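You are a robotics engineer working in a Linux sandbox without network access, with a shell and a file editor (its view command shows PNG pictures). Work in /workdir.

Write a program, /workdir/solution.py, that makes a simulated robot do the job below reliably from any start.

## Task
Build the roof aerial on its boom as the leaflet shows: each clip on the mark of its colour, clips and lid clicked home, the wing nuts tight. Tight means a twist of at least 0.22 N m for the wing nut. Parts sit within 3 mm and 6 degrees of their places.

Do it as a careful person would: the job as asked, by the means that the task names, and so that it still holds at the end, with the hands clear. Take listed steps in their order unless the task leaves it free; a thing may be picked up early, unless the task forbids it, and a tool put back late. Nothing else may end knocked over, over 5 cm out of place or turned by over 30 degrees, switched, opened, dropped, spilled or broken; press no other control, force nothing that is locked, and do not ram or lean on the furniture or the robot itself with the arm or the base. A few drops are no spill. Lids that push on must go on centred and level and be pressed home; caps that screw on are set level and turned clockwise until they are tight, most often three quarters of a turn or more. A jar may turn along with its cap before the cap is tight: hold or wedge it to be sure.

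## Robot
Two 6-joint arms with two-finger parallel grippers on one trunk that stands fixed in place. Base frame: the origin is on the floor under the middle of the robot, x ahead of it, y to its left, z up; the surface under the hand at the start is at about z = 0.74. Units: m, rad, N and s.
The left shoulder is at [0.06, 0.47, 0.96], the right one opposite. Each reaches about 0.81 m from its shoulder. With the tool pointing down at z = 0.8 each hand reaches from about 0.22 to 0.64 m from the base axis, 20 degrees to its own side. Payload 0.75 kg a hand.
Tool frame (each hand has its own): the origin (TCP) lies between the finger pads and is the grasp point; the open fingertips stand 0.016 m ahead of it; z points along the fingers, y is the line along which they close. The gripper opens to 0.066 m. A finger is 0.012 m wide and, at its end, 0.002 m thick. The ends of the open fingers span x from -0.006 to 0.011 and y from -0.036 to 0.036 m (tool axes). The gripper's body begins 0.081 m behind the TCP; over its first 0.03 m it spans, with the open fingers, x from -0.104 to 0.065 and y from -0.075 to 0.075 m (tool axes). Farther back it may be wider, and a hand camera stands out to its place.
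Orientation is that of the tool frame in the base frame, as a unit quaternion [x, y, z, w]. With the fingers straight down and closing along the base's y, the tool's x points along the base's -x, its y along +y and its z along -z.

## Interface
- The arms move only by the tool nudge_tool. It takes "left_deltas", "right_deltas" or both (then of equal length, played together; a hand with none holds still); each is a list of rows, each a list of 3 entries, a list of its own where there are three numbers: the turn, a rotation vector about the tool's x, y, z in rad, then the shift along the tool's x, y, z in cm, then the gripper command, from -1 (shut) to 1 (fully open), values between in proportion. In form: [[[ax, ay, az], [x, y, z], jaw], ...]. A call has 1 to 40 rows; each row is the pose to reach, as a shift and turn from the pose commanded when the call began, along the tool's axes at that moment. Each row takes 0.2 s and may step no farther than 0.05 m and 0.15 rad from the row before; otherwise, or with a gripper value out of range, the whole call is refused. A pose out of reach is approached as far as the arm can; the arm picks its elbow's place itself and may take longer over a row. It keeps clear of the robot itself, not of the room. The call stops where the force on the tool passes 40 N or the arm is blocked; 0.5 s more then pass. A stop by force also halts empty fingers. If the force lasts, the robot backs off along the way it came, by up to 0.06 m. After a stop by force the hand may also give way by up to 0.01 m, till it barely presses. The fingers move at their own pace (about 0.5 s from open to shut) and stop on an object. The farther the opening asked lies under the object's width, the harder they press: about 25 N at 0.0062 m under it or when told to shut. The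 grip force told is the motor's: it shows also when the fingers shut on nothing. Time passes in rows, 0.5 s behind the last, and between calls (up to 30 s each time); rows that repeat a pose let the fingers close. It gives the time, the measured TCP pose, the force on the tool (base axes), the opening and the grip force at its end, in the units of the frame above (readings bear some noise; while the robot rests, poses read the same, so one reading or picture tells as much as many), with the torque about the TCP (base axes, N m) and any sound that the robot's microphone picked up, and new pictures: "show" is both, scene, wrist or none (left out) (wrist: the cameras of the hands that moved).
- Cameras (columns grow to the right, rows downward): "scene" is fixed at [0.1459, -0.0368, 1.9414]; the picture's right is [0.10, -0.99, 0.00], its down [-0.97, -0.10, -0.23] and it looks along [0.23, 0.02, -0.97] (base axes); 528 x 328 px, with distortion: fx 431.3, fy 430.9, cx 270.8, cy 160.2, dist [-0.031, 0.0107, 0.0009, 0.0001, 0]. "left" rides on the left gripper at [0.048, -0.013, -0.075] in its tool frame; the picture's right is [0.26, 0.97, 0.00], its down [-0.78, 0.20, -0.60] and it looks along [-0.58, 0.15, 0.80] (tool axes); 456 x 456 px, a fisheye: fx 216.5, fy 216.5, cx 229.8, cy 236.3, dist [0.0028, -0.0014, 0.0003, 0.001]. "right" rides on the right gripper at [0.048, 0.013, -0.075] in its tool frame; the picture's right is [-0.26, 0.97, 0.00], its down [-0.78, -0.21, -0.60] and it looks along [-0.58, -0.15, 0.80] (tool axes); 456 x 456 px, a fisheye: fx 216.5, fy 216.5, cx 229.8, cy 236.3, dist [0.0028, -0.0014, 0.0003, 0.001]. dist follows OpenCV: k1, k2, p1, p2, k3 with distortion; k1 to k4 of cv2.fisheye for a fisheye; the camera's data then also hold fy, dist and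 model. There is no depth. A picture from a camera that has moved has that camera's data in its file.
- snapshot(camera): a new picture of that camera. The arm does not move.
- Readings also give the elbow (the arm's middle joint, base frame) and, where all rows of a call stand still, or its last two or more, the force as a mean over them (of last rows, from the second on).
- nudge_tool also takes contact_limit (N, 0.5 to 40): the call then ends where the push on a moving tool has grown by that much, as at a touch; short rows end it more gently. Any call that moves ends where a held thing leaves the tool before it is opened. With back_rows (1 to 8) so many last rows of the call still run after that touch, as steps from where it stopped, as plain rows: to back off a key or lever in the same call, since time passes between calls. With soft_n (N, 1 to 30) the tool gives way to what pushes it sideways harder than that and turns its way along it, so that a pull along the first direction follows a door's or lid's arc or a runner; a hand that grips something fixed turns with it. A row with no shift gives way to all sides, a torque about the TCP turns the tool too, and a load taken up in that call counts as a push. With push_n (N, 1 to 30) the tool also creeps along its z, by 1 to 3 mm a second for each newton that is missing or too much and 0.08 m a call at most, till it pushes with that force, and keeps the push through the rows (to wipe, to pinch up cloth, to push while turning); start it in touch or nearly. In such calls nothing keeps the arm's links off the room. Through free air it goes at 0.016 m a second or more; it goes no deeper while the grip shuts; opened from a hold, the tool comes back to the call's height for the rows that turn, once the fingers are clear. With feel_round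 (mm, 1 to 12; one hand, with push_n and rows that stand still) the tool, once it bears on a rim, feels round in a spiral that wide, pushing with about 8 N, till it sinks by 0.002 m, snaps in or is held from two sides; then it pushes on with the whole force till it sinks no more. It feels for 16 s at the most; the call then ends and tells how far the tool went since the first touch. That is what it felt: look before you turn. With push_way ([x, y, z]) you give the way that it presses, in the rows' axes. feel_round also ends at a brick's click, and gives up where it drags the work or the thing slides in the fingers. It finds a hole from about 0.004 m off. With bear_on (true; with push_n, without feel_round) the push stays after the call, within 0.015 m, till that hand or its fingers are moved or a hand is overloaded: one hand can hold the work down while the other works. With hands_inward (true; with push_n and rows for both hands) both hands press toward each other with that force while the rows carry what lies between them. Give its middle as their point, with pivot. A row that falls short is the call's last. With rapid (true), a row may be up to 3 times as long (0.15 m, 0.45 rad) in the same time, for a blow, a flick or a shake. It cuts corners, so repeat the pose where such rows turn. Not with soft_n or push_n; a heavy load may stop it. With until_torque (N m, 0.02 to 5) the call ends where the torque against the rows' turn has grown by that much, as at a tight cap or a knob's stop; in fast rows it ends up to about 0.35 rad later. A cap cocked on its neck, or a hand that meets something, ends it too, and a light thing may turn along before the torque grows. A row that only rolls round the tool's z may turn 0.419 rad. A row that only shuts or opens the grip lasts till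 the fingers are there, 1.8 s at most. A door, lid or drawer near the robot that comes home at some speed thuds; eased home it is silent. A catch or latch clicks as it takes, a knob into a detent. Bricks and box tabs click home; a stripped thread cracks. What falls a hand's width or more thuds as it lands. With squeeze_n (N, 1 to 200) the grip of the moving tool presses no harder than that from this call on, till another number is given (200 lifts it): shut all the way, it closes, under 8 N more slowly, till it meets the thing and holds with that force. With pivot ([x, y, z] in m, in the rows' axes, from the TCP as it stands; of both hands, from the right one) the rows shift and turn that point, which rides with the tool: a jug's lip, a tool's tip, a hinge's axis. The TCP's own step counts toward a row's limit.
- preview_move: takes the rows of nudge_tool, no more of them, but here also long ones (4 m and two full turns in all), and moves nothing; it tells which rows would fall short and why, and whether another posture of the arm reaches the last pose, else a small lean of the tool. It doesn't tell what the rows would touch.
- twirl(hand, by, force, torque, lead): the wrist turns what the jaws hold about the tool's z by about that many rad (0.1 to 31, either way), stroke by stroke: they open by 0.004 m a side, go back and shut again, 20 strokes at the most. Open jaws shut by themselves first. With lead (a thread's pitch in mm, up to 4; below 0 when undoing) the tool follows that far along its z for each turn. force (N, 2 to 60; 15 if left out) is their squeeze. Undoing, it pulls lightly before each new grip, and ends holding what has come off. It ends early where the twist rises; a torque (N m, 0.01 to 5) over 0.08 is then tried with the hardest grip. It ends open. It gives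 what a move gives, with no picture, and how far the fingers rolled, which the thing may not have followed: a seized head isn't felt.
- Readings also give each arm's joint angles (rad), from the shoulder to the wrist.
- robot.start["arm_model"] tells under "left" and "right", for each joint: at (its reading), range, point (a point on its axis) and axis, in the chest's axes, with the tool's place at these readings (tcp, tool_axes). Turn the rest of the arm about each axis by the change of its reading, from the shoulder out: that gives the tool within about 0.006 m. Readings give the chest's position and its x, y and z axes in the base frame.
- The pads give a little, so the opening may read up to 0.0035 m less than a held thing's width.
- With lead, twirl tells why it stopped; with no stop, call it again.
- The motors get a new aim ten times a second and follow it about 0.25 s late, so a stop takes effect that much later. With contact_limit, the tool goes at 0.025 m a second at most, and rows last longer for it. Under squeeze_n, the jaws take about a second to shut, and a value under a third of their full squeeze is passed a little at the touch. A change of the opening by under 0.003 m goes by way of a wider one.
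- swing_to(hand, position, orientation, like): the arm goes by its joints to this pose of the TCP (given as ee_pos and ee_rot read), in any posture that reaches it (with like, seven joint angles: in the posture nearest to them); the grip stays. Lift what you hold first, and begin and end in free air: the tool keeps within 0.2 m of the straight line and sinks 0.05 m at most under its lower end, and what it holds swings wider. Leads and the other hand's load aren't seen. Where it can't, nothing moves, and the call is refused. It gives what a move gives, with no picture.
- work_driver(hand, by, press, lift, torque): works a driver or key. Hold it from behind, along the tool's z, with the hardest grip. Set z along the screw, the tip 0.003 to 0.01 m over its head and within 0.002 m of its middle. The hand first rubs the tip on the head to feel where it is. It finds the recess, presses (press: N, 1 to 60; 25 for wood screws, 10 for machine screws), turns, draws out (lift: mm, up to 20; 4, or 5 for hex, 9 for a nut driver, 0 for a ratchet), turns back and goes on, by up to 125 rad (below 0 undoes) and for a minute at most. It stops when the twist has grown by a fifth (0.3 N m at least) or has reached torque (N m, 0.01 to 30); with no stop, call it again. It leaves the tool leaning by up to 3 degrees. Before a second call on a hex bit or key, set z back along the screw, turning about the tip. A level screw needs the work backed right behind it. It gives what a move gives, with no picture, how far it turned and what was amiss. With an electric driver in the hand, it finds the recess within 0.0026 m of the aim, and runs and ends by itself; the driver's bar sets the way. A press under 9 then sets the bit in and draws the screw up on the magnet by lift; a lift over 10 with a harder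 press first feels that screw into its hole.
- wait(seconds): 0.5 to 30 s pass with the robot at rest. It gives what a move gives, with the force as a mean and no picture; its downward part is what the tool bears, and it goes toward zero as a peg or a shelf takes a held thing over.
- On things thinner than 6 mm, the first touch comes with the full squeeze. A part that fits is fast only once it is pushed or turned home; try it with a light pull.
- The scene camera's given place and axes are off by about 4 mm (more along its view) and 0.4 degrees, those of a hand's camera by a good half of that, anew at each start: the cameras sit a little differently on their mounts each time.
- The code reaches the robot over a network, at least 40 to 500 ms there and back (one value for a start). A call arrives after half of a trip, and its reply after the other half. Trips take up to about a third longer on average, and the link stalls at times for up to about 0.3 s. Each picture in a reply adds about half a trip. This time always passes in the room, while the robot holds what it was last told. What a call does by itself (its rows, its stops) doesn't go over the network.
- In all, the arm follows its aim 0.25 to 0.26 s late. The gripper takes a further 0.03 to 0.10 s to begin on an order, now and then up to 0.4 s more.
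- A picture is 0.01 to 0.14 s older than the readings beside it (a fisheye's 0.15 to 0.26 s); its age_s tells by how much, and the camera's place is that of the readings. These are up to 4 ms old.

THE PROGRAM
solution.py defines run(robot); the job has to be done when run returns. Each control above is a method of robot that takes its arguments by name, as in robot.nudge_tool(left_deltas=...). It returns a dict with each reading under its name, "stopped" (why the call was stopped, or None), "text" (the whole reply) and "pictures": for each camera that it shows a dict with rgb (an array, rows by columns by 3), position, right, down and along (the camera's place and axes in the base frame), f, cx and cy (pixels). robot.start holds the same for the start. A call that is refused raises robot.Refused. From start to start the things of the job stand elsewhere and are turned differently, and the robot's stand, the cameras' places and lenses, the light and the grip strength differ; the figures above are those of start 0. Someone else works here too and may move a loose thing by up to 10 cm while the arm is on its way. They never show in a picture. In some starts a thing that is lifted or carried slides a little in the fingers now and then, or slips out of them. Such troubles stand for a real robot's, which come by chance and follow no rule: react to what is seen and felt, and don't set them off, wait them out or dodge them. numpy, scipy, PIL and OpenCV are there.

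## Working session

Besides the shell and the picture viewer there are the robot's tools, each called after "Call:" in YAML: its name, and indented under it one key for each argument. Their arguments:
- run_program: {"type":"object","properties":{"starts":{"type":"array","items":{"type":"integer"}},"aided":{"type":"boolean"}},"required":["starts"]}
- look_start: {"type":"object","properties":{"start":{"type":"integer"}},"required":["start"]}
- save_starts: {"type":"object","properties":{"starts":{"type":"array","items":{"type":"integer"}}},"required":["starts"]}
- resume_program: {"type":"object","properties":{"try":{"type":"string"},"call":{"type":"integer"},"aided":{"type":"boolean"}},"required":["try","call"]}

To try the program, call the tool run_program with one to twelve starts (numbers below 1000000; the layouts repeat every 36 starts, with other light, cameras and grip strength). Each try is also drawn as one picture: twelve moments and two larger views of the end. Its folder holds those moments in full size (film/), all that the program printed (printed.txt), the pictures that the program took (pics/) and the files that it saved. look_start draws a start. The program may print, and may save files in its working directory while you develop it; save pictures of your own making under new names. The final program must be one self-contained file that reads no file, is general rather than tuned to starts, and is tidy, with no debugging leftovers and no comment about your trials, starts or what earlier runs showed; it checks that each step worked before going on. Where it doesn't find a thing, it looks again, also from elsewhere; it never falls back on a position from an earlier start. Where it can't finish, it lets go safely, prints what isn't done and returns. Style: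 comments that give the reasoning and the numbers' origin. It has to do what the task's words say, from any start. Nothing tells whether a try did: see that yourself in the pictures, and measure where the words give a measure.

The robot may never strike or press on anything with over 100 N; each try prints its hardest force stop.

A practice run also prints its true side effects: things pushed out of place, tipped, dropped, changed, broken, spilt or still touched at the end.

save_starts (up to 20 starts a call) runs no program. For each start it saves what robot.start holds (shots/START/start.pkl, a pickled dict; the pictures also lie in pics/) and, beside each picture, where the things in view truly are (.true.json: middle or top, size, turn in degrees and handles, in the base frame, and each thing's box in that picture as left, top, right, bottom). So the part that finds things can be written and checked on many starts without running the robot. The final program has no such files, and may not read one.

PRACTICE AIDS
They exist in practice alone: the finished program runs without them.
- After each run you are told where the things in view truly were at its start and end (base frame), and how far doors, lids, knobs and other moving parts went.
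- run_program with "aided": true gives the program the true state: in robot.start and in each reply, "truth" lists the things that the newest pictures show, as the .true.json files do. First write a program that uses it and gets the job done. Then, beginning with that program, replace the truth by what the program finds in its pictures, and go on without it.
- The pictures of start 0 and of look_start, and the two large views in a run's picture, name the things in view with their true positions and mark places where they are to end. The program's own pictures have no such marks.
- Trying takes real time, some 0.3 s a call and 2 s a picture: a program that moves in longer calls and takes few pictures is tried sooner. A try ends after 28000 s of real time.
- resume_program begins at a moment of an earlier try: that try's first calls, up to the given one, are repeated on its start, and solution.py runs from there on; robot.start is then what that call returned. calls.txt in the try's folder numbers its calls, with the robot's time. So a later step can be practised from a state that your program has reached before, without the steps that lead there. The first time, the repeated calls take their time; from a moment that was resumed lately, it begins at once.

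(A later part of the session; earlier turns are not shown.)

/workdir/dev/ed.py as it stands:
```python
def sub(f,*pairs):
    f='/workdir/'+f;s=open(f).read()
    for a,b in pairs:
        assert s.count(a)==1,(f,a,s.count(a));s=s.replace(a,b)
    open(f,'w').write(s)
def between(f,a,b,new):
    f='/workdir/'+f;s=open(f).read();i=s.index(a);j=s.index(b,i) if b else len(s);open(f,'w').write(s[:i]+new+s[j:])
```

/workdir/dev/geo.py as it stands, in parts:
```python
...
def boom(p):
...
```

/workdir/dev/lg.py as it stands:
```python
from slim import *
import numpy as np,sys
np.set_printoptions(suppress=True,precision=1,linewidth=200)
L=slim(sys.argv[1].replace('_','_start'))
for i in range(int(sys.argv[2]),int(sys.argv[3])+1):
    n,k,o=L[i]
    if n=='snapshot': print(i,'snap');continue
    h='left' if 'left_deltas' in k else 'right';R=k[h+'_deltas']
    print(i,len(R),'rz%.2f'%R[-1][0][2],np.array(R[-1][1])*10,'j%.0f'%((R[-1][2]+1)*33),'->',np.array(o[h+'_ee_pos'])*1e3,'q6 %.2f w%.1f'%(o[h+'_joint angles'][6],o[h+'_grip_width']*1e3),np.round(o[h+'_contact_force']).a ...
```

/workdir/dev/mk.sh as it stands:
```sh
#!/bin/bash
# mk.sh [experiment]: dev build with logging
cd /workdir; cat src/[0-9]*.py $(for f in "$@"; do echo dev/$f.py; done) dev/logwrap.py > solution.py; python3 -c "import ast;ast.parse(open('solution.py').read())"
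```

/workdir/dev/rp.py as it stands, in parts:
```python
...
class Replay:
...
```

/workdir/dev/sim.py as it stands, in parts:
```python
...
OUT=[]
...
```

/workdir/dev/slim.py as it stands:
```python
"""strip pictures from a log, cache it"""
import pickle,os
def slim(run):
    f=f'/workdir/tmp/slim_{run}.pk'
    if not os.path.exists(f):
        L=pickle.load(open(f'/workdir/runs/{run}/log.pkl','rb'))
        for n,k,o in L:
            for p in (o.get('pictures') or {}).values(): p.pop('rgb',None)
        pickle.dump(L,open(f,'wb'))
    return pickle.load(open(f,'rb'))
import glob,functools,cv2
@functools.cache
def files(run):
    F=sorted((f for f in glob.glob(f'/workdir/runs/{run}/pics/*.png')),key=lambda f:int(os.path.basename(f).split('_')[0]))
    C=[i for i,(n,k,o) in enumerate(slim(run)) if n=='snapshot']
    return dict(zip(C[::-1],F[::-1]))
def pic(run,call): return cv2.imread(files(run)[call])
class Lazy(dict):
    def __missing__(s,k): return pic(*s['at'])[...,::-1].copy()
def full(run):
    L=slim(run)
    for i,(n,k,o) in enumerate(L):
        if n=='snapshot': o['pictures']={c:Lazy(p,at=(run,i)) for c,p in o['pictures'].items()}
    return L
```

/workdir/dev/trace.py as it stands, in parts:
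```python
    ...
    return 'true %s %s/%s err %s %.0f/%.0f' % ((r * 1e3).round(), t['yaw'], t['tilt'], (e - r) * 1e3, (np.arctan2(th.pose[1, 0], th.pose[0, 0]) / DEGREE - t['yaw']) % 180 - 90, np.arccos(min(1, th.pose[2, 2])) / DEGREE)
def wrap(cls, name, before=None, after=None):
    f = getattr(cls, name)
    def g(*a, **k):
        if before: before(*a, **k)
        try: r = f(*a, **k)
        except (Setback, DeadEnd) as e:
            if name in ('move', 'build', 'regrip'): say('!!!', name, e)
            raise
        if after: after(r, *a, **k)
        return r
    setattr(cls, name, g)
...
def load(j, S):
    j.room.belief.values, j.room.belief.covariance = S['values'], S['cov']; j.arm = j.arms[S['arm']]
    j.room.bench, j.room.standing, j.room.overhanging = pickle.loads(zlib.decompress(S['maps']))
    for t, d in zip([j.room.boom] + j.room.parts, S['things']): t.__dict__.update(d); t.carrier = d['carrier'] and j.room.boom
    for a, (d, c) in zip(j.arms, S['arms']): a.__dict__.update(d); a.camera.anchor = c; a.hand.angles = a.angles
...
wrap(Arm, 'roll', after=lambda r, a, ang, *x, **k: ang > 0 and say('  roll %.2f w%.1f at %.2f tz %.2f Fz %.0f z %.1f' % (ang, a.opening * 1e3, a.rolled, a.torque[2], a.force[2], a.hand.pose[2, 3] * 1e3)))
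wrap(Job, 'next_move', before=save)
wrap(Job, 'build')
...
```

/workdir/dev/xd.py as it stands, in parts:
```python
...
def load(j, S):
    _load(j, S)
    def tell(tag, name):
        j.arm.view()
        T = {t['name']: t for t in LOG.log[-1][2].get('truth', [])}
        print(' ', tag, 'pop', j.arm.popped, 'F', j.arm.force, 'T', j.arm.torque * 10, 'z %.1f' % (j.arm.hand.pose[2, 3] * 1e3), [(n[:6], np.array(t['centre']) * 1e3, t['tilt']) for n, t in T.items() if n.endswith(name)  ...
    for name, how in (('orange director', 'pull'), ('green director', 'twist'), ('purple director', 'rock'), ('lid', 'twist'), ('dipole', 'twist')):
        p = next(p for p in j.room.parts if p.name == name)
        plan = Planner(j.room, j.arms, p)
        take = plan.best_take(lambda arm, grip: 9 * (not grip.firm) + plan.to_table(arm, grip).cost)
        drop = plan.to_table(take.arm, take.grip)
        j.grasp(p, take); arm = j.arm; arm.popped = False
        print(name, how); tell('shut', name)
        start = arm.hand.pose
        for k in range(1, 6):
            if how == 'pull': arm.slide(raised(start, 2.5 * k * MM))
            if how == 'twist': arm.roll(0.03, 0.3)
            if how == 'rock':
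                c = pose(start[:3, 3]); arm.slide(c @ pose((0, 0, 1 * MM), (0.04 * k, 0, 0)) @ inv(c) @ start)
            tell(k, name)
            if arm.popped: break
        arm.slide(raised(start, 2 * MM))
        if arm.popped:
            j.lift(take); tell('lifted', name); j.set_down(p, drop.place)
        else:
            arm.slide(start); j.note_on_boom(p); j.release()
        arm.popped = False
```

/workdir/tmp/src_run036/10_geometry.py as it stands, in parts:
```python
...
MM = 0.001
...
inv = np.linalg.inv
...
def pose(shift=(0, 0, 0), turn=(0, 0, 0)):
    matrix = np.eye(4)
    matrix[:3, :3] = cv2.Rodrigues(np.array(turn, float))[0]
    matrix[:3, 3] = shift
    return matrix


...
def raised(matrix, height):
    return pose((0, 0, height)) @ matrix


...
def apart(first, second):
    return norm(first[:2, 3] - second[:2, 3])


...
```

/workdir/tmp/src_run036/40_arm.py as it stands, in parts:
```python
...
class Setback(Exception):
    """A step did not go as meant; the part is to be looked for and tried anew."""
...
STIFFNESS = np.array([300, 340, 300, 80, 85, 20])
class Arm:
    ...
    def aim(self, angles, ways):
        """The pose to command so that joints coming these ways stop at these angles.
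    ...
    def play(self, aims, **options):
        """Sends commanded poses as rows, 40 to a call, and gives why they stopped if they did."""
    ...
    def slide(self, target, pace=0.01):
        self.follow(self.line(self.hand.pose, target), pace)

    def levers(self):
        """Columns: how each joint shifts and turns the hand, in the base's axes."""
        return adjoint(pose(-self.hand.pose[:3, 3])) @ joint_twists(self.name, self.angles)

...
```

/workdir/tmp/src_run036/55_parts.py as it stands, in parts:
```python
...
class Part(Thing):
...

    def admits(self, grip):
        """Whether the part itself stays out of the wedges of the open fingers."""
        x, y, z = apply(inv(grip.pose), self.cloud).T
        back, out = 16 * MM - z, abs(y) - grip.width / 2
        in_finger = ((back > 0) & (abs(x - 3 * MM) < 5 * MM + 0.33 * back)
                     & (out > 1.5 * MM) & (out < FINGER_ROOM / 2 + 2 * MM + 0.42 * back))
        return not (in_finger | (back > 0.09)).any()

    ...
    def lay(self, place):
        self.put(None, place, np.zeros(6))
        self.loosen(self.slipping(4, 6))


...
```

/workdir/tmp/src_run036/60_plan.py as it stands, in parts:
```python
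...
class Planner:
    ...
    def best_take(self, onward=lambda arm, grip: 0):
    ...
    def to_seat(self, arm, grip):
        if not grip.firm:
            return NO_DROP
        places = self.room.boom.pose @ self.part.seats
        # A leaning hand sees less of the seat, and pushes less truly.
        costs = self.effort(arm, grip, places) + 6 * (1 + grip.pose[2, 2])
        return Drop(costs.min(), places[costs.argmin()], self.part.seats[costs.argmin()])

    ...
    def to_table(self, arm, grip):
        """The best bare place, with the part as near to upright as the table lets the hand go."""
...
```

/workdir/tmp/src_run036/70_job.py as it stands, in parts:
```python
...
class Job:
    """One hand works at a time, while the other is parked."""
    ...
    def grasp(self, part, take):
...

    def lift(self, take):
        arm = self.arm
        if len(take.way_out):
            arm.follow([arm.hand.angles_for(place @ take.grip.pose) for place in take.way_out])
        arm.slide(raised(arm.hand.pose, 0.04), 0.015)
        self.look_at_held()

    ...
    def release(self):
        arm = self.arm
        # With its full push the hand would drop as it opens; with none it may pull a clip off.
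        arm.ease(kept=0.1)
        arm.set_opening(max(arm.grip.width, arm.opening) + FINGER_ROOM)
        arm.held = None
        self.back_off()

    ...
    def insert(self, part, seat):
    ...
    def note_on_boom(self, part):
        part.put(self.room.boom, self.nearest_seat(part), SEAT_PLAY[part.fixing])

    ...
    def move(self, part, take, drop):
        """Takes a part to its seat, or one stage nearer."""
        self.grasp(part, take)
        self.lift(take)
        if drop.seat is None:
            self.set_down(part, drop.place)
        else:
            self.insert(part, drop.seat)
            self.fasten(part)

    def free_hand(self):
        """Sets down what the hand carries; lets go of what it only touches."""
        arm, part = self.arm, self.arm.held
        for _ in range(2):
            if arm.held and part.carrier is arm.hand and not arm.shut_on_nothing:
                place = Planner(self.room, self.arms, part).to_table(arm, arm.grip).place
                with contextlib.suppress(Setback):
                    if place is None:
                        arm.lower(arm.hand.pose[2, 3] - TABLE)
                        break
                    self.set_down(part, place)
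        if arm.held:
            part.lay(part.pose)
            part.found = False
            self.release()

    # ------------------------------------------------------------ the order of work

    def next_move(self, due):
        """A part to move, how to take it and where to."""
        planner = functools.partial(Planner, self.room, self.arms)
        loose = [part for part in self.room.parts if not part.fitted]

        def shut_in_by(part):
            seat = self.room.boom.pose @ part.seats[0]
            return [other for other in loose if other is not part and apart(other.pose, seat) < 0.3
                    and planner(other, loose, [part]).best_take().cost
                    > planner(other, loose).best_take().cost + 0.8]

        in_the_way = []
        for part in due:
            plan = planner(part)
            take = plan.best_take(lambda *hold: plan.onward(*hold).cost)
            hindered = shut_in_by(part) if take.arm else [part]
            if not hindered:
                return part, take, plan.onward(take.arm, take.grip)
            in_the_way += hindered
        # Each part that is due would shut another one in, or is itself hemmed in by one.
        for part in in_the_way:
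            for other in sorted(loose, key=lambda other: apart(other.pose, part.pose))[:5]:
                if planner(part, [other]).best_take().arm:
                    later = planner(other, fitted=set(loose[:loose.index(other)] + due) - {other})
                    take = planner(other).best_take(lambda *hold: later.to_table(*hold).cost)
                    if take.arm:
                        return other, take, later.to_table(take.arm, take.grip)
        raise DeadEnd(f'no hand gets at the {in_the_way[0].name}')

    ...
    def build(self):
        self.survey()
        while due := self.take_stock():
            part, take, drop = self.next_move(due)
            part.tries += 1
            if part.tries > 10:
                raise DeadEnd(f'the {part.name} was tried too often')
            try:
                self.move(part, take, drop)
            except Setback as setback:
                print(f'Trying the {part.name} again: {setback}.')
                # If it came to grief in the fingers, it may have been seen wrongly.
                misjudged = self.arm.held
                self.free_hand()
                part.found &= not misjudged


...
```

Call:
resume_program:
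  try: "030_start75"
  call: 423
  aided: true

```text
start 75: the program ran to its end; ended at 877 s after 30 calls; force stops 0; side effects: none; picture: runs/037_start75/film.png
truly, at the start (base frame, m): flat reflector middle [0.404, 0.351, 0.75], turned -93.0 degrees; mast saddle middle [0.323, 0.249, 0.748], turned 91.0 degrees; mast strap middle [0.573, 0.51, 0.747], turned -106.0 degrees; red director middle [0.423, -0.435, 0.753], turned 26.0 degrees; orange director middle [0.515, -0.532, 0.753], turned 170.0 degrees; yellow director middle [0.659, -0.421, 0.753], turned -142.0 degrees; green director middle [0.316, -0.363, 0.753], turned 7.0 degrees; blue director middle [0.509, -0.144, 0.753], turned 61.0 degrees; purple director middle [0.665, -0.253, 0.753], turned 75.0 degrees; white director middle [0.368, -0.203, 0.753], turned -35.0 degrees; folded dipole middle [0.394, 0.413, 0.758], turned -92.0 degrees; dipole lid middle [0.536, 0.261, 0.752], turned 27.0 degrees; wing nut middle [0.534, 0.023, 0.751], turned -118.0 degrees; wing nut middle [0.383, 0.244, 0.751], turned 171.0 degrees; wing nut middle [0.475, 0.137, 0.751], turned -120.0 degrees; aerial boom middle [0.435, 0.01, 0.792], turned -90.0 degrees
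truly, at the end (base frame, m): flat reflector middle [0.404, 0.351, 0.75], turned -93.0 degrees; mast saddle middle [0.323, 0.249, 0.748], turned 91.0 degrees; mast strap middle [0.573, 0.51, 0.747], turned -106.0 degrees; red director middle [0.434, 0.012, 0.8], turned -90.0 degrees; orange director middle [0.433, -0.032, 0.799], turned 91.0 degrees; yellow director middle [0.433, -0.076, 0.799], turned -90.0 degrees; green director middle [0.432, -0.119, 0.798], turned -90.0 degrees; blue director middle [0.432, -0.163, 0.798], turned 90.0 degrees; purple director middle [0.431, -0.207, 0.797], turned 90.0 degrees; white director middle [0.431, -0.251, 0.797], turned -90.0 degrees; folded dipole middle [0.433, 0.072, 0.804], turned -91.0 degrees; dipole lid middle [0.427, 0.072, 0.828], turned 89.0 degrees; wing nut middle [0.498, 0.298, 0.751], turned 180.0 degrees; wing nut middle [0.383, 0.244, 0.751], turned 171.0 degrees; wing nut middle [0.475, 0.137, 0.751], turned -120.0 degrees; address label middle [0.399, 0.645, 0.815], turned -90.0 degrees
orange director pull
  shut pop False F [-3.8 -5.   3.9] T [-0.4  1.2  0. ] z 808.4 [('orange', array([435., -34., 790.]), 0), ('aerial', array([435.,  10., 792.]), 0)]
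  1 pop False F [ 0.9  2.  -5.4] T [-0.2  0.5  0.7] z 808.5 [('orange', array([435., -34., 790.]), 0), ('aerial', array([435.,  10., 793.]), 0)]
  2 pop False F [ 3.3  4.6 -6.2] T [ 0.8 -0.1  0.6] z 808.0 [('orange', array([435., -34., 790.]), 0), ('aerial', array([435.,  10., 793.]), 0)]
  3 pop False F [ 2.3  4.4 -6.4] T [-0.5  0.3  0.6] z 813.1 [('orange', array([435., -34., 794.]), 0), ('aerial', array([435.,  10., 798.]), 0)]
  4 pop False F [ 3.5  2.2 -9.9] T [ 2.4 -1.1  1.8] z 814.9 [('orange', array([434., -35., 795.]), 0), ('aerial', array([434.,   9., 798.]), 0)]
  5 pop False F [ 3.7  4.7 -5.7] T [-0.1  0.5  0.6] z 821.9 [('orange', array([435., -33., 803.]), 1), ('aerial', array([435.,  11., 806.]), 1)]
Stopped: it has moved. Not fitted: saddle, reflector, strap, wing nut 1, wing nut 2, wing nut 3.
calls 31 pics 9 cpu 14 wall 51 MB 444
```

```bash
cd /workdir; sed -i "s/(('orange director', 'pull'), /(/" dev/xd.py; sed -i "s/        arm.slide(raised(start, 2 \* MM))/        arm.slide(raised(start, 2 * MM * arm.popped))/" dev/xd.py; dev/mk.sh trace res xd
```

```text
(no output)
```

Call:
resume_program:
  try: "030_start75"
  call: 423
  aided: true

```text
start 75: the program ran to its end; ended at 972 s after 107 calls; force stops 0; side effects: none; picture: runs/038_start75/film.png
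truly, at the start (base frame, m): flat reflector middle [0.404, 0.351, 0.75], turned -93.0 degrees; mast saddle middle [0.323, 0.249, 0.748], turned 91.0 degrees; mast strap middle [0.573, 0.51, 0.747], turned -106.0 degrees; red director middle [0.423, -0.435, 0.753], turned 26.0 degrees; orange director middle [0.515, -0.532, 0.753], turned 170.0 degrees; yellow director middle [0.659, -0.421, 0.753], turned -142.0 degrees; green director middle [0.316, -0.363, 0.753], turned 7.0 degrees; blue director middle [0.509, -0.144, 0.753], turned 61.0 degrees; purple director middle [0.665, -0.253, 0.753], turned 75.0 degrees; white director middle [0.368, -0.203, 0.753], turned -35.0 degrees; folded dipole middle [0.394, 0.413, 0.758], turned -92.0 degrees; dipole lid middle [0.536, 0.261, 0.752], turned 27.0 degrees; wing nut middle [0.534, 0.023, 0.751], turned -118.0 degrees; wing nut middle [0.383, 0.244, 0.751], turned 171.0 degrees; wing nut middle [0.475, 0.137, 0.751], turned -120.0 degrees; aerial boom middle [0.435, 0.01, 0.792], turned -90.0 degrees
truly, at the end (base frame, m): flat reflector middle [0.404, 0.351, 0.75], turned -93.0 degrees; mast saddle middle [0.323, 0.249, 0.748], turned 91.0 degrees; mast strap middle [0.573, 0.51, 0.747], turned -106.0 degrees; red director middle [0.435, 0.01, 0.79], turned -89.0 degrees; orange director middle [0.435, -0.034, 0.79], turned 91.0 degrees; yellow director middle [0.435, -0.078, 0.79], turned -89.0 degrees; green director middle [0.435, -0.122, 0.79], turned -89.0 degrees; blue director middle [0.435, -0.166, 0.79], turned 91.0 degrees; purple director middle [0.449, -0.322, 0.753], turned -76.0 degrees; white director middle [0.435, -0.254, 0.79], turned -89.0 degrees; folded dipole middle [0.435, 0.07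, 0.794], turned -90.0 degrees; dipole lid middle [0.435, 0.07, 0.819], turned 90.0 degrees; wing nut middle [0.498, 0.298, 0.751], turned 180.0 degrees; wing nut middle [0.383, 0.244, 0.751], turned 171.0 degrees; wing nut middle [0.475, 0.137, 0.751], turned -120.0 degrees; address label middle [0.399, 0.645, 0.815], turned -90.0 degrees
0.5 -1.3] z 807.7 [('purple', array([ 435., -210.,  790.]), 0), ('aerial', array([435.,  10., 792.]), 0)]
  3 pop False F [ 3.4  0.  -1.3] T [-4.  -1.   1.1] z 807.7 [('purple', array([ 435., -210.,  790.]), 0), ('aerial', array([435.,  10., 792.]), 0)]
  4 pop False F [ 4.4 -0.8 -2.4] T [-4.6 -0.8 -0.4] z 808.1 [('purple', array([ 435., -210.,  790.]), 0), ('aerial', array([435.,  10., 793.]), 0)]
  5 pop False F [ 0.  -4.7 -1.2] T [-4.9 -0.5 -1.4] z 808.5 [('purple', array([ 435., -210.,  790.]), 0), ('aerial', array([435.,  10., 792.]), 0)]
  lifted pop True F [ 0.8  0.1 -2.4] T [0.9 0.3 0.7] z 849.4 [('purple', array([ 433., -204.,  830.]), 2), ('aerial', array([435.,  10., 792.]), 0)]
lid twist
  shut pop False F [ 0.2 -1.   4.3] T [ 0.4  0.6 -0.6] z 827.6 [('dipole', array([435.,  70., 819.]), 0), ('aerial', array([435.,  10., 792.]), 0)]
  1 pop False F [-3.3  1.3  5.5] T [ 0.6 -0.1  1.8] z 827.6 [('dipole', array([435.,  70., 819.]), 0), ('aerial', array([435.,  10., 792.]), 0)]
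  2 pop False F [-4.2  3.8  2.4] T [ 0.1 -1.2  4.3] z 827.6 [('dipole', array([435.,  70., 819.]), 0), ('aerial', array([435.,  10., 793.]), 0)]
  3 pop False F [-0.8 -0.1  6.8] T [2.1 1.7 6.5] z 827.6 [('dipole', array([435.,  70., 819.]), 0), ('aerial', array([435.,  10., 792.]), 0)]
  4 pop False F [-2.7  2.2  2.2] T [ 0.  -0.1  7.2] z 828.2 [('dipole', array([435.,  70., 819.]), 0), ('aerial', array([435.,  10., 792.]), 0)]
  5 pop False F [-1.3 -0.8  4.1] T [1.5 1.2 9.2] z 828.2 [('dipole', array([435.,  70., 819.]), 1), ('aerial', array([435.,  10., 792.]), 0)]
dipole twist
  shut pop False F [ 3.2 -5.   0. ] T [-1.9 -0.5  0.8] z 812.6 [('folded', array([435.,  70., 794.]), 0), ('aerial', array([435.,  10., 793.]), 0)]
  1 pop False F [ 0.1 -3.  -0.4] T [-0.9 -0.6  3.4] z 812.6 [('folded', array([435.,  70., 795.]), 0), ('aerial', array([435.,  10., 793.]), 0)]
  2 pop False F [ 0.6 -2.6 -1.5] T [-0.4 -1.5  7.4] z 812.6 [('folded', array([435.,  70., 795.]), 0), ('aerial', array([435.,  10., 793.]), 0)]
  3 pop False F [-3.  -0.5 -1.4] T [-0.4 -1.9  8.5] z 813.2 [('folded', array([435.,  70., 795.]), 1), ('aerial', array([435.,  10., 794.]), 1)]
  4 pop False F [ 0.3 -4.1  0.5] T [1.5 0.1 9.4] z 813.2 [('folded', array([435.,  70., 796.]), 1), ('aerial', array([435.,  10., 794.]), 1)]
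  5 pop False F [ 3.3 -6.5 -0.1] T [ 1.6  0.5 10. ] z 813.7 [('folded', array([435.,  70., 796.]), 1), ('aerial', array([435.,  10., 794.]), 1)]
calls 108 pics 33 cpu 22 wall 129 MB 444
```

```bash
cd /workdir; head -12 runs/038_start75/printed.txt | cut -c1-200; cat runs/038_start75/trace.txt | cut -c1-160; cd dev; python3 lg.py 038_75 38 60
```

```text
green director twist
  shut pop False F [-3.8 -4.9  5. ] T [ 0.7 -0.2  1.1] z 808.3 [('green ', array([ 435., -122.,  790.]), 0), ('aerial', array([435.,  10., 793.]), 0)]
  1 pop False F [-4.5 -5.1  5.2] T [-1.3  0.2  1.9] z 808.8 [('green ', array([ 435., -122.,  790.]), 0), ('aerial', array([435.,  10., 793.]), 0)]
  2 pop False F [-6.5 -6.8  7.7] T [-0.6  1.   2.9] z 807.8 [('green ', array([ 435., -122.,  790.]), 0), ('aerial', array([435.,  10., 793.]), 0)]
  3 pop False F [-7.1 -6.4  7.6] T [-2.2  0.6  4.2] z 808.3 [('green ', array([ 435., -122.,  790.]), 0), ('aerial', array([435.,  10., 792.]), 0)]
  4 pop False F [-3.9 -4.4  6.2] T [-2.9  0.1  2.8] z 808.3 [('green ', array([ 435., -122.,  790.]), 0), ('aerial', array([435.,  10., 792.]), 0)]
  5 pop False F [-6.1 -5.2  8. ] T [-1.3  0.3  3.5] z 808.5 [('green ', array([ 435., -122.,  790.]), 0), ('aerial', array([435.,  10., 792.]), 0)]
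purple director rock
  shut pop False F [-5.7 -5.   4.5] T [-0.1  2.1  0.7] z 808.0 [('purple', array([ 435., -210.,  790.]), 0), ('aerial', array([435.,  10., 792.]), 0)]
  1 pop False F [0.1 0.6 0.2] T [-3.6 -0.8 -1. ] z 808.3 [('purple', array([ 435., -210.,  790.]), 0), ('aerial', array([435.,  10., 793.]), 0)]
  2 pop False F [ 1.5 -0.2 -0.7] T [-4.9 -0.5 -1.3] z 807.7 [('purple', array([ 435., -210.,  790.]), 0), ('aerial', array([435.,  10., 792.]), 0)]
  3 pop False F [ 3.4  0.  -1.3] T [-4.  -1.   1.1] z 807.7 [('purple', array([ 435., -210.,  790.]), 0), ('aerial', array([435.,  10., 792.]), 0)]
426   look free w23.8 boom 0.93 part 0.83 0.64 true [   0. -132.   50.] -89.0/0 err [ 0.   0.1 -0.6] -0/0 off [ 0.  -0.1  0.5]
435   roll 0.03 w14.9 at -1.22 tz 0.19 Fz 5 z 808.8
437   roll 0.03 w15.2 at -1.17 tz 0.29 Fz 8 z 807.8
439   roll 0.03 w15.2 at -1.17 tz 0.42 Fz 8 z 808.3
441   roll 0.03 w15.7 at -1.13 tz 0.28 Fz 6 z 808.3
443   roll 0.03 w16.0 at -1.10 tz 0.35 Fz 8 z 808.5
452   look free w24.0 boom 1.00 part 0.87 0.69 true [   0. -220.   50.] 90.0/0 err [ 0.  -0.1 -0.5] 0/0 off [ 0.1 -0.   0.2]
468   * pop 
470   look held w15.0 boom 0.00 part 0.90 0.58 true [  -3. -215.   89.] 90.0/2 err [0.3 0.3 1.1] 1/1 off [ 6.2 40.6  1.2]
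473   look held w15.0 boom 0.89 part 0.85 0.55 true [  16. -332.   42.] -75.0/4 err [ 0.5 -1.7  0.3] 0/1 
479   look free w23.8 boom 0.89 part 0.76 0.62 true [  14. -332.   13.] -76.0/0 err [-0.2 -1.3  0.2] 1/0 
482   look free w48.0 boom 0.94 part 0.94 0.28 true [ 0. 60. 79.] 90.0/0 err [ 0.4  0.4 -1.6] -0/2 off [ 0.8 -1.1  1.5]
486   * pop 
488   roll 0.03 w39.0 at -0.88 tz 0.18 Fz 6 z 827.6
490   roll 0.03 w39.0 at -0.87 tz 0.43 Fz 2 z 827.6
492   roll 0.03 w39.0 at -0.85 tz 0.65 Fz 7 z 827.6
494   roll 0.03 w39.0 at -0.83 tz 0.72 Fz 2 z 828.2
496   roll 0.03 w39.0 at -0.81 tz 0.92 Fz 4 z 828.2
501   * snap 
505   look free w48.2 boom 0.94 part 0.77 0.40 true [ 0. 60. 54.] -91.0/0 err [-0.1  0.4  0. ] 1/0 off [0.4 0.  0.6]
514   roll 0.03 w39.4 at -0.87 tz 0.34 Fz -0 z 812.6
516   roll 0.03 w39.5 at -0.86 tz 0.74 Fz -2 z 812.6
518   roll 0.03 w39.7 at -0.84 tz 0.85 Fz -1 z 813.2
520   roll 0.03 w39.8 at -0.82 tz 0.94 Fz 0 z 813.2
522   roll 0.03 w40.2 at -0.79 tz 1.00 Fz -0 z 813.7
38 snap
39 2 rz0.03 [ 0.3 -0.8 -1.2] j0 -> [ 420.9 -207.   806.1] q6 -0.70 w15.5 [ 3  0 -1] [-0.4, -0.1, 0.11]  
40 snap
41 2 rz0.03 [-0.  -1.3 -1. ] j0 -> [ 420.3 -207.6  806.3] q6 -0.55 w15.8 [ 4 -1 -2] [-0.46, -0.08, -0.04]  
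42 snap
43 2 rz0.02 [ 0.  -1.8 -0.3] j0 -> [ 420.1 -208.5  806.1] q6 -0.42 w16.2 [ 0 -5 -1] [-0.49, -0.05, -0.14]  
44 snap
45 4 rz-0.15 [-6.9 -0.9  7.7] j0 -> [ 421.  -204.3  809.5] q6 -0.92 w15.2 [ 0 -8  1] [-0.03, -0.02, 0.05] pop 
46 5 rz0.01 [ 36.3  -6.3 -38.7] j0 -> [ 419.4 -199.8  848.2] q6 -1.18 w15.0 [ 1  0 -2] [0.09, 0.03, 0.07]  
47 snap
48 snap
49 31 rz2.23 [ -9.2 132.6  63.8] j0 -> [ 456.3 -320.3  798.4] q6 0.12 w15.0 [-6 -3  1] [0.05, -0.07, -0.03]  
50 snap
51 13 rz0.01 [-18.3   0.   25.9] j0 -> [ 454.5 -320.7  770.2] q6 0.12 w14.9 [-6 -2  6] [-0.12, 0.21, 0.04]  
52 2 rz-0.00 [-0. -0.  0.] j0 -> [ 454.7 -320.5  770.2] q6 0.12 w14.9 [-6 -2  6] [-0.1, 0.17, 0.03]  
53 4 rz0.00 [0. 0. 0.] j24 -> [ 455.5 -320.3  768.1] q6 0.12 w23.8 [-3  0  2] [0.01, 0.1, -0.01]  
54 6 rz0.00 [  0.4  -0.  -20. ] j24 -> [ 465.8 -316.9  781.7] q6 0.13 w23.8 [-8 -3  1] [0.08, -0.09, -0.06]  
55 4 rz-0.00 [ 15.9  -0.7 -25.6] j24 -> [ 465.8 -317.2  794.1] q6 0.13 w23.8 [ 6  3 -3] [0.08, -0.11, -0.03]  
56 snap
57 13 rz0.25 [260.7 -95.6 -41.4] j24 -> [ 307.6 -442.9  999.6] q6 0.17 w23.8 [4 0 2] [-0.01, 0.06, -0.05]  
58 17 rz0.01 [ -84.3 -371.   161.1] j48 -> [430.6  64.2 866.2] q6 0.91 w48.0 [-4  5  0] [0.07, 0.11, -0.03]  
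59 snap
60 4 rz-0.02 [-1.3  1.4 16.6] j48 -> [433.6  62.7 849.6] q6 0.88 w48.0 [-6  6 -1] [-0.03, -0.11, -0.02]  
```

```bash
cd /workdir; python3 - <<'EOF'
import sys; sys.path.insert(0,'dev')
from ed import *
sub('dev/xd.py',("(('green director', 'twist'), ('purple director', 'rock'), ('lid', 'twist'), ('dipole', 'twist'))","(('green director', 'push'), ('purple director', 'rock2'), ('orange director', 'push'), ('lid', 'push'), ('dipole', 'push'))"),
("            if how == 'twist'","""            if how == 'push':
                before = arm.angles + arm.behind
                asked = before + np.array([0, 6, 1.0]) @ arm.levers()[:3] / STIFFNESS
                first = arm.aim(before, arm.ways); arm.ways = np.sign(asked - before)
                arm.play([first] + [arm.aim(asked, arm.ways)] * 2); arm.behind = asked - arm.angles
            if how == 'rock2':
                c = pose(p.pose[:3, 3] + (0, 0, .012)) if k == 1 else c; arm.slide(c @ pose((0, 0, 1 * MM), (0.06 * k * (-1) ** k, 0, 0)) @ inv(c) @ start)
            if how == 'twist'"""),
("[(n[:6], np.array(t['centre']) * 1e3, t['tilt']) for n, t in T.items() if n.endswith(name) or 'boom' in n])","*[np.array(t['centre']) * 1e3 for n, t in T.items() if n.endswith(name) or 'boom' in n])"))
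EOF
dev/mk.sh trace res xd
```

```text
(no output)
```

Call:
resume_program:
  try: "030_start75"
  call: 423
  aided: true

```text
start 75: the program ran to its end; ended at 1018 s after 120 calls; force stops 2, the hardest at 45 N; side effects: none; picture: runs/039_start75/film.png
truly, at the start (base frame, m): flat reflector middle [0.404, 0.351, 0.75], turned -93.0 degrees; mast saddle middle [0.323, 0.249, 0.748], turned 91.0 degrees; mast strap middle [0.573, 0.51, 0.747], turned -106.0 degrees; red director middle [0.423, -0.435, 0.753], turned 26.0 degrees; orange director middle [0.515, -0.532, 0.753], turned 170.0 degrees; yellow director middle [0.659, -0.421, 0.753], turned -142.0 degrees; green director middle [0.316, -0.363, 0.753], turned 7.0 degrees; blue director middle [0.509, -0.144, 0.753], turned 61.0 degrees; purple director middle [0.665, -0.253, 0.753], turned 75.0 degrees; white director middle [0.368, -0.203, 0.753], turned -35.0 degrees; folded dipole middle [0.394, 0.413, 0.758], turned -92.0 degrees; dipole lid middle [0.536, 0.261, 0.752], turned 27.0 degrees; wing nut middle [0.534, 0.023, 0.751], turned -118.0 degrees; wing nut middle [0.383, 0.244, 0.751], turned 171.0 degrees; wing nut middle [0.475, 0.137, 0.751], turned -120.0 degrees; aerial boom middle [0.435, 0.01, 0.792], turned -90.0 degrees
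truly, at the end (base frame, m): flat reflector middle [0.404, 0.351, 0.75], turned -93.0 degrees; mast saddle middle [0.323, 0.249, 0.748], turned 91.0 degrees; mast strap middle [0.573, 0.51, 0.747], turned -106.0 degrees; red director middle [0.435, 0.01, 0.79], turned -89.0 degrees; orange director middle [0.435, -0.034, 0.79], turned 91.0 degrees; yellow director middle [0.435, -0.078, 0.79], turned -89.0 degrees; green director middle [0.435, -0.145, 0.796], turned -97.0 degrees; blue director middle [0.435, -0.173, 0.794], turned 91.0 degrees; purple director middle [0.449, -0.324, 0.753], turned -75.0 degrees; white director middle [0.435, -0.254, 0.79], turned -89.0 degrees; folded dipole middle [0.313, 0.128, 0.758], turned -59.0 degrees; dipole lid middle [0.313, 0.128, 0.783], turned 121.0 degrees; wing nut middle [0.498, 0.298, 0.751], turned 180.0 degrees; wing nut middle [0.383, 0.244, 0.751], turned 171.0 degrees; wing nut middle [0.475, 0.137, 0.751], turned -120.0 degrees; address label middle [0.399, 0.645, 0.815], turned -90.0 degrees
green director push
  shut pop False F [-4.5 -5.5  1.1] T [1.3 1.5 1.6] z 808.5 [ 435. -122.  790.] [435.  10. 793.]
  1 pop False F [-4.3 -7.3 -4.6] T [-3.   1.1 -1.5] z 808.8 [ 435. -122.  790.] [435.  10. 793.]
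  2 pop False F [ -8.6 -15.3   1.7] T [-4.9  0.2 -2.4] z 808.2 [ 435. -122.  790.] [435.  10. 793.]
  3 pop False F [ -9.5 -21.9   2.5] T [-4.5  0.1 -3. ] z 809.0 [ 435. -122.  790.] [436.  10. 793.]
  4 pop False F [-12.7 -28.6   1.4] T [-5.7  1.2 -3.2] z 809.1 [ 436. -122.  790.] [436.  10. 793.]
  5 pop False F [-5.6 -4.3  5.7] T [0.2 1.2 0.6] z 808.6 [ 436. -122.  790.] [436.  10. 793.]
purple director rock2
  shut pop False F [-1.9 -0.8  3.4] T [1.  0.4 0.7] z 808.3 [ 435. -210.  790.] [435.  10. 792.]
  1 pop False F [ 0.2 -1.2 -1. ] T [ 3.5 -0.3  0.8] z 808.8 [ 434. -210.  790.] [434.  10. 793.]
  2 pop False F [ 3.8  4.4 -3.4] T [-4.3 -1.7 -2.4] z 807.7 [ 435. -210.  790.] [435.  10. 793.]
  3 pop True F [-0.2 -2.2 -0.3] T [ 1.1 -0.4  0.8] z 811.3 [ 434. -210.  793.] [435.  10. 792.]
  lifted pop True F [ 0.2  0.7 -2.6] T [0.9 0.6 0.5] z 846.9 [ 434. -210.  829.] [435.  10. 792.]
orange director push
  shut pop False F [-3.6 -5.5  2.4] T [0.3 1.1 1.5] z 808.1 [435. -34. 790.] [435.  10. 792.]
  1 pop False F [ -3.9 -10.9  -4.5] T [-0.9  0.5  1.1] z 808.1 [435. -34. 790.] [435.  10. 793.]
  2 pop False F [ -6.6 -15.8  -3.3] T [-3.6  1.5 -1.2] z 808.0 [435. -34. 790.] [435.  10. 793.]
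  3 pop False F [ -8.7 -23.2  -3.1] T [-3.7  2.  -1.3] z 808.1 [435. -34. 790.] [435.  10. 793.]
  4 pop False F [-10.5 -30.6  -3.7] T [-4.3  1.7 -2.1] z 808.0 [436. -34. 790.] [436.  10. 793.]
  5 pop False F [-13.2 -36.8  -0.6] T [-5.5  1.8 -3.5] z 808.0 [436. -34. 790.] [436.  10. 793.]
lid push
  shut pop False F [-0.3  0.1  0.3] T [ 0.2  0.8 -0.1] z 830.2 [436.  70. 819.] [435.  10. 793.]
  1 pop False F [ 0.3 -5.7  2.1] T [-0.6 -0.4  0.5] z 829.1 [436.  70. 819.] [435.  10. 793.]
  2 pop True F [-0.3 -7.7  2.9] T [-3.8 -1.5  0.2] z 828.5 [435.  71. 819.] [435.  10. 793.]
  lifted pop True F [ 0.8  0.  -2.7] T [-0.9 -0.9 -0.3] z 866.8 [436.  70. 858.] [435.  10. 792.]
Stopped: stopped in row 13 (left hand): the force on the tool passed its limit at 42 N (the readings are from after the stop); the commanded pose is now the measured one. Not fitted: saddle, reflector, strap, wing nut 1, wing nut 2, wing nut 3.
calls 121 pics 33 cpu 31 wall 165 MB 444
```

```bash
cd /workdir; head -20 runs/039_start75/printed.txt | cut -c1-200; grep -E "pop|snap|BAD|stop" runs/039_start75/trace.txt | cut -c1-160
```

```text
green director push
  shut pop False F [-4.5 -5.5  1.1] T [1.3 1.5 1.6] z 808.5 [ 435. -122.  790.] [435.  10. 793.]
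  1 pop False F [-4.3 -7.3 -4.6] T [-3.   1.1 -1.5] z 808.8 [ 435. -122.  790.] [435.  10. 793.]
  2 pop False F [ -8.6 -15.3   1.7] T [-4.9  0.2 -2.4] z 808.2 [ 435. -122.  790.] [435.  10. 793.]
  3 pop False F [ -9.5 -21.9   2.5] T [-4.5  0.1 -3. ] z 809.0 [ 435. -122.  790.] [436.  10. 793.]
  4 pop False F [-12.7 -28.6   1.4] T [-5.7  1.2 -3.2] z 809.1 [ 436. -122.  790.] [436.  10. 793.]
  5 pop False F [-5.6 -4.3  5.7] T [0.2 1.2 0.6] z 808.6 [ 436. -122.  790.] [436.  10. 793.]
purple director rock2
  shut pop False F [-1.9 -0.8  3.4] T [1.  0.4 0.7] z 808.3 [ 435. -210.  790.] [435.  10. 792.]
  1 pop False F [ 0.2 -1.2 -1. ] T [ 3.5 -0.3  0.8] z 808.8 [ 434. -210.  790.] [434.  10. 793.]
  2 pop False F [ 3.8  4.4 -3.4] T [-4.3 -1.7 -2.4] z 807.7 [ 435. -210.  790.] [435.  10. 793.]
  3 pop True F [-0.2 -2.2 -0.3] T [ 1.1 -0.4  0.8] z 811.3 [ 434. -210.  793.] [435.  10. 792.]
  lifted pop True F [ 0.2  0.7 -2.6] T [0.9 0.6 0.5] z 846.9 [ 434. -210.  829.] [435.  10. 792.]
orange director push
  shut pop False F [-3.6 -5.5  2.4] T [0.3 1.1 1.5] z 808.1 [435. -34. 790.] [435.  10. 792.]
  1 pop False F [ -3.9 -10.9  -4.5] T [-0.9  0.5  1.1] z 808.1 [435. -34. 790.] [435.  10. 793.]
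  2 pop False F [ -6.6 -15.8  -3.3] T [-3.6  1.5 -1.2] z 808.0 [435. -34. 790.] [435.  10. 793.]
  3 pop False F [ -8.7 -23.2  -3.1] T [-3.7  2.  -1.3] z 808.1 [435. -34. 790.] [435.  10. 793.]
  4 pop False F [-10.5 -30.6  -3.7] T [-4.3  1.7 -2.1] z 808.0 [436. -34. 790.] [436.  10. 793.]
  5 pop False F [-13.2 -36.8  -0.6] T [-5.5  1.8 -3.5] z 808.0 [436. -34. 790.] [436.  10. 793.]
440   * None stopped in row 2 (right hand): the force on the tool passed its limit at 45 N (t
446   * pop, pop 
468   * pop 
526   * pop 
532   * pop 
534   * snap stopped in row 13 (left hand): the force on the tool passed its limit at 42 N (t
534 !!! build stopped in row 13 (left hand): the force on the tool passed its limit at 42 N (the readings are from after the stop); the commanded pose is now th
542   BADLOOK free w58.1 boom 0.00 part 0.55 0.19 true [-128.  115.   43.] 120.0/0 err [ -0.4  -1.3 -30.3] 0/0 
```

```bash
cd /workdir; python3 - <<'EOF'
import sys; sys.path.insert(0,'dev')
from ed import *
sub('src/70_job.py',
('''    def lift(self, take):
''','''    def unseat(self, part):
        """Rocks a clip about the boom's top till it pops, as a pull would lift the boom."""
        arm = self.arm
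        start, hinge = arm.hand.pose, part.pose @ pose((0, 0, 12 * MM))
        arm.clicked = part.fixing == 'click'
        with contextlib.suppress(Setback):
            for swing in (-0.06, 0.12, -0.18, 0.2, -0.2, 0.2, -0.2, 0):
                if arm.clicked:
                    arm.slide(hinge @ pose((0, 0, 1 * MM), (swing, 0, 0)) @ inv(hinge) @ start)
        if arm.clicked:
            self.note_on_boom(part)
            raise Setback('it does not come off')
        part.fitted = False
        arm.slide(raised(start, 4 * MM))

    def lift(self, take):
'''),
('''        """Takes a part to its seat, or one stage nearer."""
        self.grasp(part, take)
''','''        """Takes a part to its seat, one stage nearer to it, or out of the way."""
        self.grasp(part, take)
        if part.fitted:
            self.unseat(part)
'''),
('''        if arm.held:
            part.lay(part.pose)
            part.found = False
            self.release()
''','''        if arm.held:
            if not part.fitted:
                part.lay(part.pose)
                part.found = False
            self.release()
'''),
('''    def next_move(self, due):
''','''    def uncovering(self):
        """If a loose part has got under the aerial, the move that takes off what covers it."""
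        planner, parts = functools.partial(Planner, self.room, self.arms), self.room.parts
        loose = [part for part in parts if not part.fitted]
        covers = [part for part in parts if part.fitted and part.fixing != 'thread'
                  and not any(other.fitted and other.sits_on(part) for other in parts)]
        for part in loose:
            if (covers and not planner(part, loose).best_take().arm
                    and planner(part, loose + covers).best_take().arm):
                cover = min(covers, key=lambda cover: apart(cover.pose, part.pose))
                plan = planner(cover, fitted=[other for other in loose if other is not part])
                take = plan.best_take(
                    lambda arm, grip: plan.to_seat(arm, grip).cost + plan.to_table(arm, grip).cost)
                if take.arm:
                    return cover, take, plan.to_table(take.arm, take.grip)
        return None

    def next_move(self, due):
'''),
("self.next_move(due)\n","self.uncovering() or self.next_move(due)\n"),
("                part.found &= not misjudged\n","                part.found = part.fitted or part.found and not misjudged\n"))
sub('src/55_parts.py',
('''    def admits(self, grip):
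''','''    def sits_on(self, other):
        _, along, above = self.seats[0][:3, 3] - other.seats[0][:3, 3]
        return above > 0 and abs(along) < other.shape.high[1]

    def admits(self, grip):
'''))
EOF
cat dev/sim.py
```

```text
"""Ideal kinematic dry run of the planner on true layouts."""
from rp import *
import os
def layout(s):
    f=f'/workdir/tmp/truth{s}.pk'
    if os.path.exists(f): return pickle.load(open(f,'rb'))
    return truth0(s)
class Fake:
    def __init__(s): s.start=pickle.load(open('/workdir/shots/0/start.pkl','rb'))
def follow(a,W,pace=0):
    if np.isnan(W).any(): raise Setback('out of reach')
    a.angles=np.array(W[-1]);a.hand.read(a.angles)
def set_opening(a,o): a.asked_opening=min(o,.066);a.opening=a.asked_opening or a.grip.width
Arm.follow=follow;Arm.set_opening=set_opening
Arm.lower=lambda a,f:a.slide(raised(a.hand.pose,.01-f))
def seek(j,p):
    up=p.pose[2,:3];ax=int(abs(up[0])>abs(up[1]));a=5*round(np.degrees(np.arctan2(-up[0] if ax else up[1],up[2]))/5);q=p.pose@inv(p.leaning(ax,a));q[2,3]=TABLE;r=p.tips_to(ax,a);p.lay(q@p.leaning(ax,r));p.found=True;OUT.append('(%d:%d>%d)'%(ax,a,r))
Job.seek=seek
Job.look=lambda *a:True;Arm.ease=lambda *a,**k:0
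def press(j,p,s): j.arm.lower(p.hover+.01);j.arm.clicked=True;return True
Job.press=press
Job.screw=lambda j,n:0
OUT=[]
_route=Terrain.route
def route(t,a,g):
    r=_route(t,a,g);W=[a.angles]+r;P=np.array([a.hand.pose_at(q) for x,y in zip(W,W[1:]) for q in np.linspace(x,y,int(norm((x-y)*SWEEP)/.005)+2)])
    h=t.hits_hand(P,a.opening,0)
    if a.held:h|=t.hits(P@a.held.local,a.held.cloud,0)
    if h.any(): OUT.append('ROUTEHIT%s/%d'%(np.flatnonzero(h)[[0,-1]],len(h)))
    return r
Terrain.route=route
_move=Job.move
def move(j,p,take,ch):
    OUT.append('%s:%s%d%s%s'%(p.name[:3] if 'nut' not in p.name else 'n'+p.name[-1],take.arm.name[0].upper(),round(np.degrees(np.arccos(-take.grip.pose[2,2]))),'' if take.grip.firm else 'w%d'%round(take.grip.width*1e3),'s%d'%len(take.way_out) if len(take.way_out) else ''));_move(j,p,take,ch)
    if not p.fitted: OUT[-1]+='>'
Job.move=move
def setup(s,seed=0):
    T=[t for t in layout(s) if 'size' in t];job=Job(Fake());room=job.room
    b=[t for t in T if 'boom' in t['name']]
    if not b: return None
    bx,by=b[0]['centre'][:2];rest=list(T)
    for th in [room.boom]+room.parts:
        t=next((t for t in rest if t['name'].endswith(th.name.rstrip(' 123'))),None)
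        if t: rest.remove(t);p=true_pose(t);p[2,3]=TABLE;th.put(None,p,doubt(1,1));th.found=True
        else: th.fitted=th.found=True
    cov=np.ones(GRID.shape[:2],np.float32);L=[t for t in T if 'leaf' in t['name'] and t['centre'][1]<by+.3]
    def rect(c,yaw,x0,x1,hy): q=(GRID-c)@about_z(yaw)[:2,:2];return (q[...,0]>x0)&(q[...,0]<x1)&(abs(q[...,1])<hy)
    if L: m=rect(L[0]['centre'][:2],np.radians(L[0]['yaw']+90),-.0775,1,.21)
    else:
        tk=room.taken(.012);m=next(m for dx in (.16,.175,.19,.21,.25,.3) for dy in (0,.03,-.03,.06,-.06,.09) if not((m:=rect((bx+dx,by+dy),0,0,1,.21))&tk).any())
    cov[m|rect((bx+.274,by+.58),0,-.0775,1,.21)|rect((bx,by+.66),0,-.047,.1,.08)|(GRID[...,0]>bx+.36)]=0
    for p in room.parts:p.found=not p.fitted
    solution.plan_view=lambda *a:cov;room.chart([]);room.parts=[p for p in room.parts if p.found];job.survey=lambda:None
    for a in job.arms:a.follow([a.hand.angles_for(parking(a))])
    if seed:
        rng=np.random.default_rng(seed)
        for p in rng.permutation([p for p in room.parts if p.found])[:5]:
            free=(widened(Terrain(room,[p]).tall,.008)==0)&room.bench
            for _ in range(30):
                a=rng.uniform(0,7);q=pose(rng.uniform(.04,.1)*np.array([np.cos(a),np.sin(a),0]))@p.pose@about_z(rng.normal(0,.4))
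                if free[cells(apply(q,p.cloud))].all() and min(norm(q[:2,3]-shoulder(h)[:2]) for h in HANDS)<.72: p.put(None,q,doubt(1,1));break
    return job
if __name__=='__main__':
    for s in map(int,sys.argv[1:]):
        job=setup(s%36,s//36);OUT.clear();t0=time.time()
        if not job: continue
        try: job.build();r='ok'
        except (DeadEnd,Setback) as e: r='FAIL %s'%e
        print(s,r,'%ds'%(time.time()-t0),len(OUT),' '.join(o for o in OUT if os.environ.get('V') or o[-2:] not in('L0','R0')),flush=True)
```

```bash
cd /workdir; python3 - <<'EOF'
import sys; sys.path.insert(0,'dev')
from ed import *
sub('src/70_job.py',("planner(cover, fitted=[other for other in loose if other is not part])","planner(cover)"))
sub('dev/trace.py',("wrap(Job, 'next_move', before=save)","wrap(Job, 'uncovering', before=save)"))
EOF
dev/mk.sh trace; cd dev; cat > t27.py <<'EOF'
"""dry run with a part put under the aerial"""
from sim import *
def unseat(j,p): p.fitted=False; OUT.append('OFF')
Job.unseat=unseat
run=sys.argv[1]; n=int(sys.argv[2]); name=sys.argv[3]; rng=np.random.default_rng(1)
for x,y in eval(sys.argv[4]):
    job=Job(Replay(run)); load(job,pickle.load(open(f'/workdir/runs/{run}/state{n}.pk','rb'))); job.survey=lambda:0
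    room=job.room; part=next(p for p in room.parts if p.name==name)
    part.lay(room.boom.pose@pose((x*MM,y*MM,0),(0,0,rng.uniform(0,np.pi)))); OUT.clear(); t0=time.time()
    job.steps=job.steps[:int(sys.argv[5])]
    try: job.build();r='ok'
    except (DeadEnd,Setback) as e: r='FAIL %s'%e
    print(x,y,r,'%ds'%(time.time()-t0),' '.join(OUT),flush=True)
EOF
(timeout 560 python3 t27.py 030_start75 291 "wing nut 3" "[(87,-73),(50,-66),(45,-110),(-50,-88),(-60,-200),(60,-240)]" 1 > ../tmp/o1.txt 2>&1 &); timeout 560 python3 t27.py 030_start75 534 "wing nut 1" "[(40,122),(45,145),(-45,100),(45,92),(-60,88),(100,110),(-50,20),(60,60),(70,-20)]" 9; cat ../tmp/o1.txt
```

```text
Traceback (most recent call last):
  File "/workdir/dev/t27.py", line 11, in <module>
    try: job.build();r='ok'
         ~~~~~~~~~^^
  File "/workdir/solution.py", line 2077, in g
    try: r = f(*a, **k)
             ~^^^^^^^^^
  File "/workdir/solution.py", line 2030, in build
    part, take, drop = self.uncovering() or self.next_move(due)
                       ~~~~~~~~~~~~~~~^^
  File "/workdir/solution.py", line 2076, in g
    if before: before(*a, **k)
               ~~~~~~^^^^^^^^^
  File "/workdir/solution.py", line 2086, in save
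    if type(LOG.r).__name__ == 'Replay': return
            ^^^
NameError: name 'LOG' is not definedTraceback (most recent call last):
  File "/workdir/dev/t27.py", line 11, in <module>
    try: job.build();r='ok'
         ~~~~~~~~~^^
  File "/workdir/solution.py", line 2077, in g
    try: r = f(*a, **k)
             ~^^^^^^^^^
  File "/workdir/solution.py", line 2030, in build
    part, take, drop = self.uncovering() or self.next_move(due)
                       ~~~~~~~~~~~~~~~^^
  File "/workdir/solution.py", line 2076, in g
    if before: before(*a, **k)
               ~~~~~~^^^^^^^^^
  File "/workdir/solution.py", line 2086, in save
    if type(LOG.r).__name__ == 'Replay': return
            ^^^
NameError: name 'LOG' is not defined
```

```bash
cd /workdir; dev/mk.sh; cd dev; (timeout 560 python3 t27.py 030_start75 291 "wing nut 3" "[(87,-73),(50,-66),(45,-110),(-50,-88),(-60,-200),(60,-240)]" 1 > ../tmp/o1.txt 2>&1 &); timeout 560 python3 t27.py 030_start75 534 "wing nut 1" "[(40,122),(45,145),(-45,100),(45,92),(-60,88),(100,110),(-50,20),(60,60),(70,-20)]" 9; cat ../tmp/o1.txt
```

```text
Traceback (most recent call last):
  File "/workdir/dev/t27.py", line 7, in <module>
    job=Job(Replay(run)); load(job,pickle.load(open(f'/workdir/runs/{run}/state{n}.pk','rb'))); job.survey=lambda:0
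                          ^^^^
NameError: name 'load' is not defined. Did you mean: 'float'?Traceback (most recent call last):
  File "/workdir/dev/t27.py", line 7, in <module>
    job=Job(Replay(run)); load(job,pickle.load(open(f'/workdir/runs/{run}/state{n}.pk','rb'))); job.survey=lambda:0
                          ^^^^
NameError: name 'load' is not defined. Did you mean: 'float'?
```

```bash
cd /workdir; sed -i "s/^    if type(LOG.r).__name__ == 'Replay': return$/    if 'LOG' not in globals() or type(LOG.r).__name__ == 'Replay': return/" dev/trace.py; sed -i "s/^def wrap(cls, name, before=None, after=None):/def wrap(cls, name, before=None, after=None):\n    if __import__('os').environ.get('NOWRAP'): return/" dev/trace.py; dev/mk.sh trace; cd dev; export NOWRAP=1; (timeout 560 python3 t27.py 030_start75 291 "wing nut 3" "[(87,-73),(50,-66),(45,-110),(-50,-88),(-60,-200),(60,-240)]" 1 > ../tmp/o1.txt 2>&1 &); timeout 560 python3 t27.py 030_start75 534 "wing nut 1" "[(40,122),(45,145),(-45,100),(45,92),(-60,88),(100,110),(-50,20),(60,60),(70,-20)]" 9; cat ../tmp/o1.txt
```

```text
40 122 ok 16s ref:L0 OFF> n1:L20w15> ref:L0 n1:L0 n2:L10w14> n2:L0 n3:L0
45 145 ok 16s ref:L0 OFF> n1:L0w33> ref:L0 n1:L0 n2:L10w14> n2:L0 n3:L0
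-45 100 ok 17s ref:L0 OFF> n1:L20w15> ref:L0 n1:L0 n2:L10w14> n2:L0 n3:L0
45 92 ok 16s ref:L0 OFF> n1:L34w14s4> ref:L0 n1:L0 n2:L10w14> n2:L0 n3:L0
-60 88 ok 20s lid:L30 OFF> dip:L0 OFF> n1:L30w33> dip:L0 lid:L0 n1:L0 n2:L10w14> n2:L0 n3:L0
100 110 ok 17s ref:L0 OFF> n1:L0w33> ref:L0 n1:L0 n2:L10w14> n2:L0 n3:L0
-50 20 ok 18s red:L10 OFF> n1:L10w14> red:L10 n1:L0 n2:L10w14> n2:L0 n3:L0
60 60 FAIL no hand gets at the wing nut 1 16s n2:L10w14> n2:L0 n3:L0
70 -20 ok 19s red:L10 OFF> n1:L20w33> red:L10 n1:L0 n2:L10w14> n2:L0 n3:L0
87 -73 ok 17s yel:R0 OFF> red:R10 n3:R20w33> yel:R0
50 -66 ok 18s yel:R0 OFF> red:R10 n3:R20w14s4> yel:R0
45 -110 ok 17s gre:R0 OFF> red:R10 n3:R20w14s4> gre:R0
-50 -88 ok 20s yel:R0 OFF> red:R10 n3:L13w14> yel:R10w8> yel:R0
-60 -200 ok 19s pur:R0 OFF> red:R10 n3:R15w31> pur:R0
60 -240 ok 17s pur:R0 OFF> red:R10 n3:R10w33> pur:R0
```

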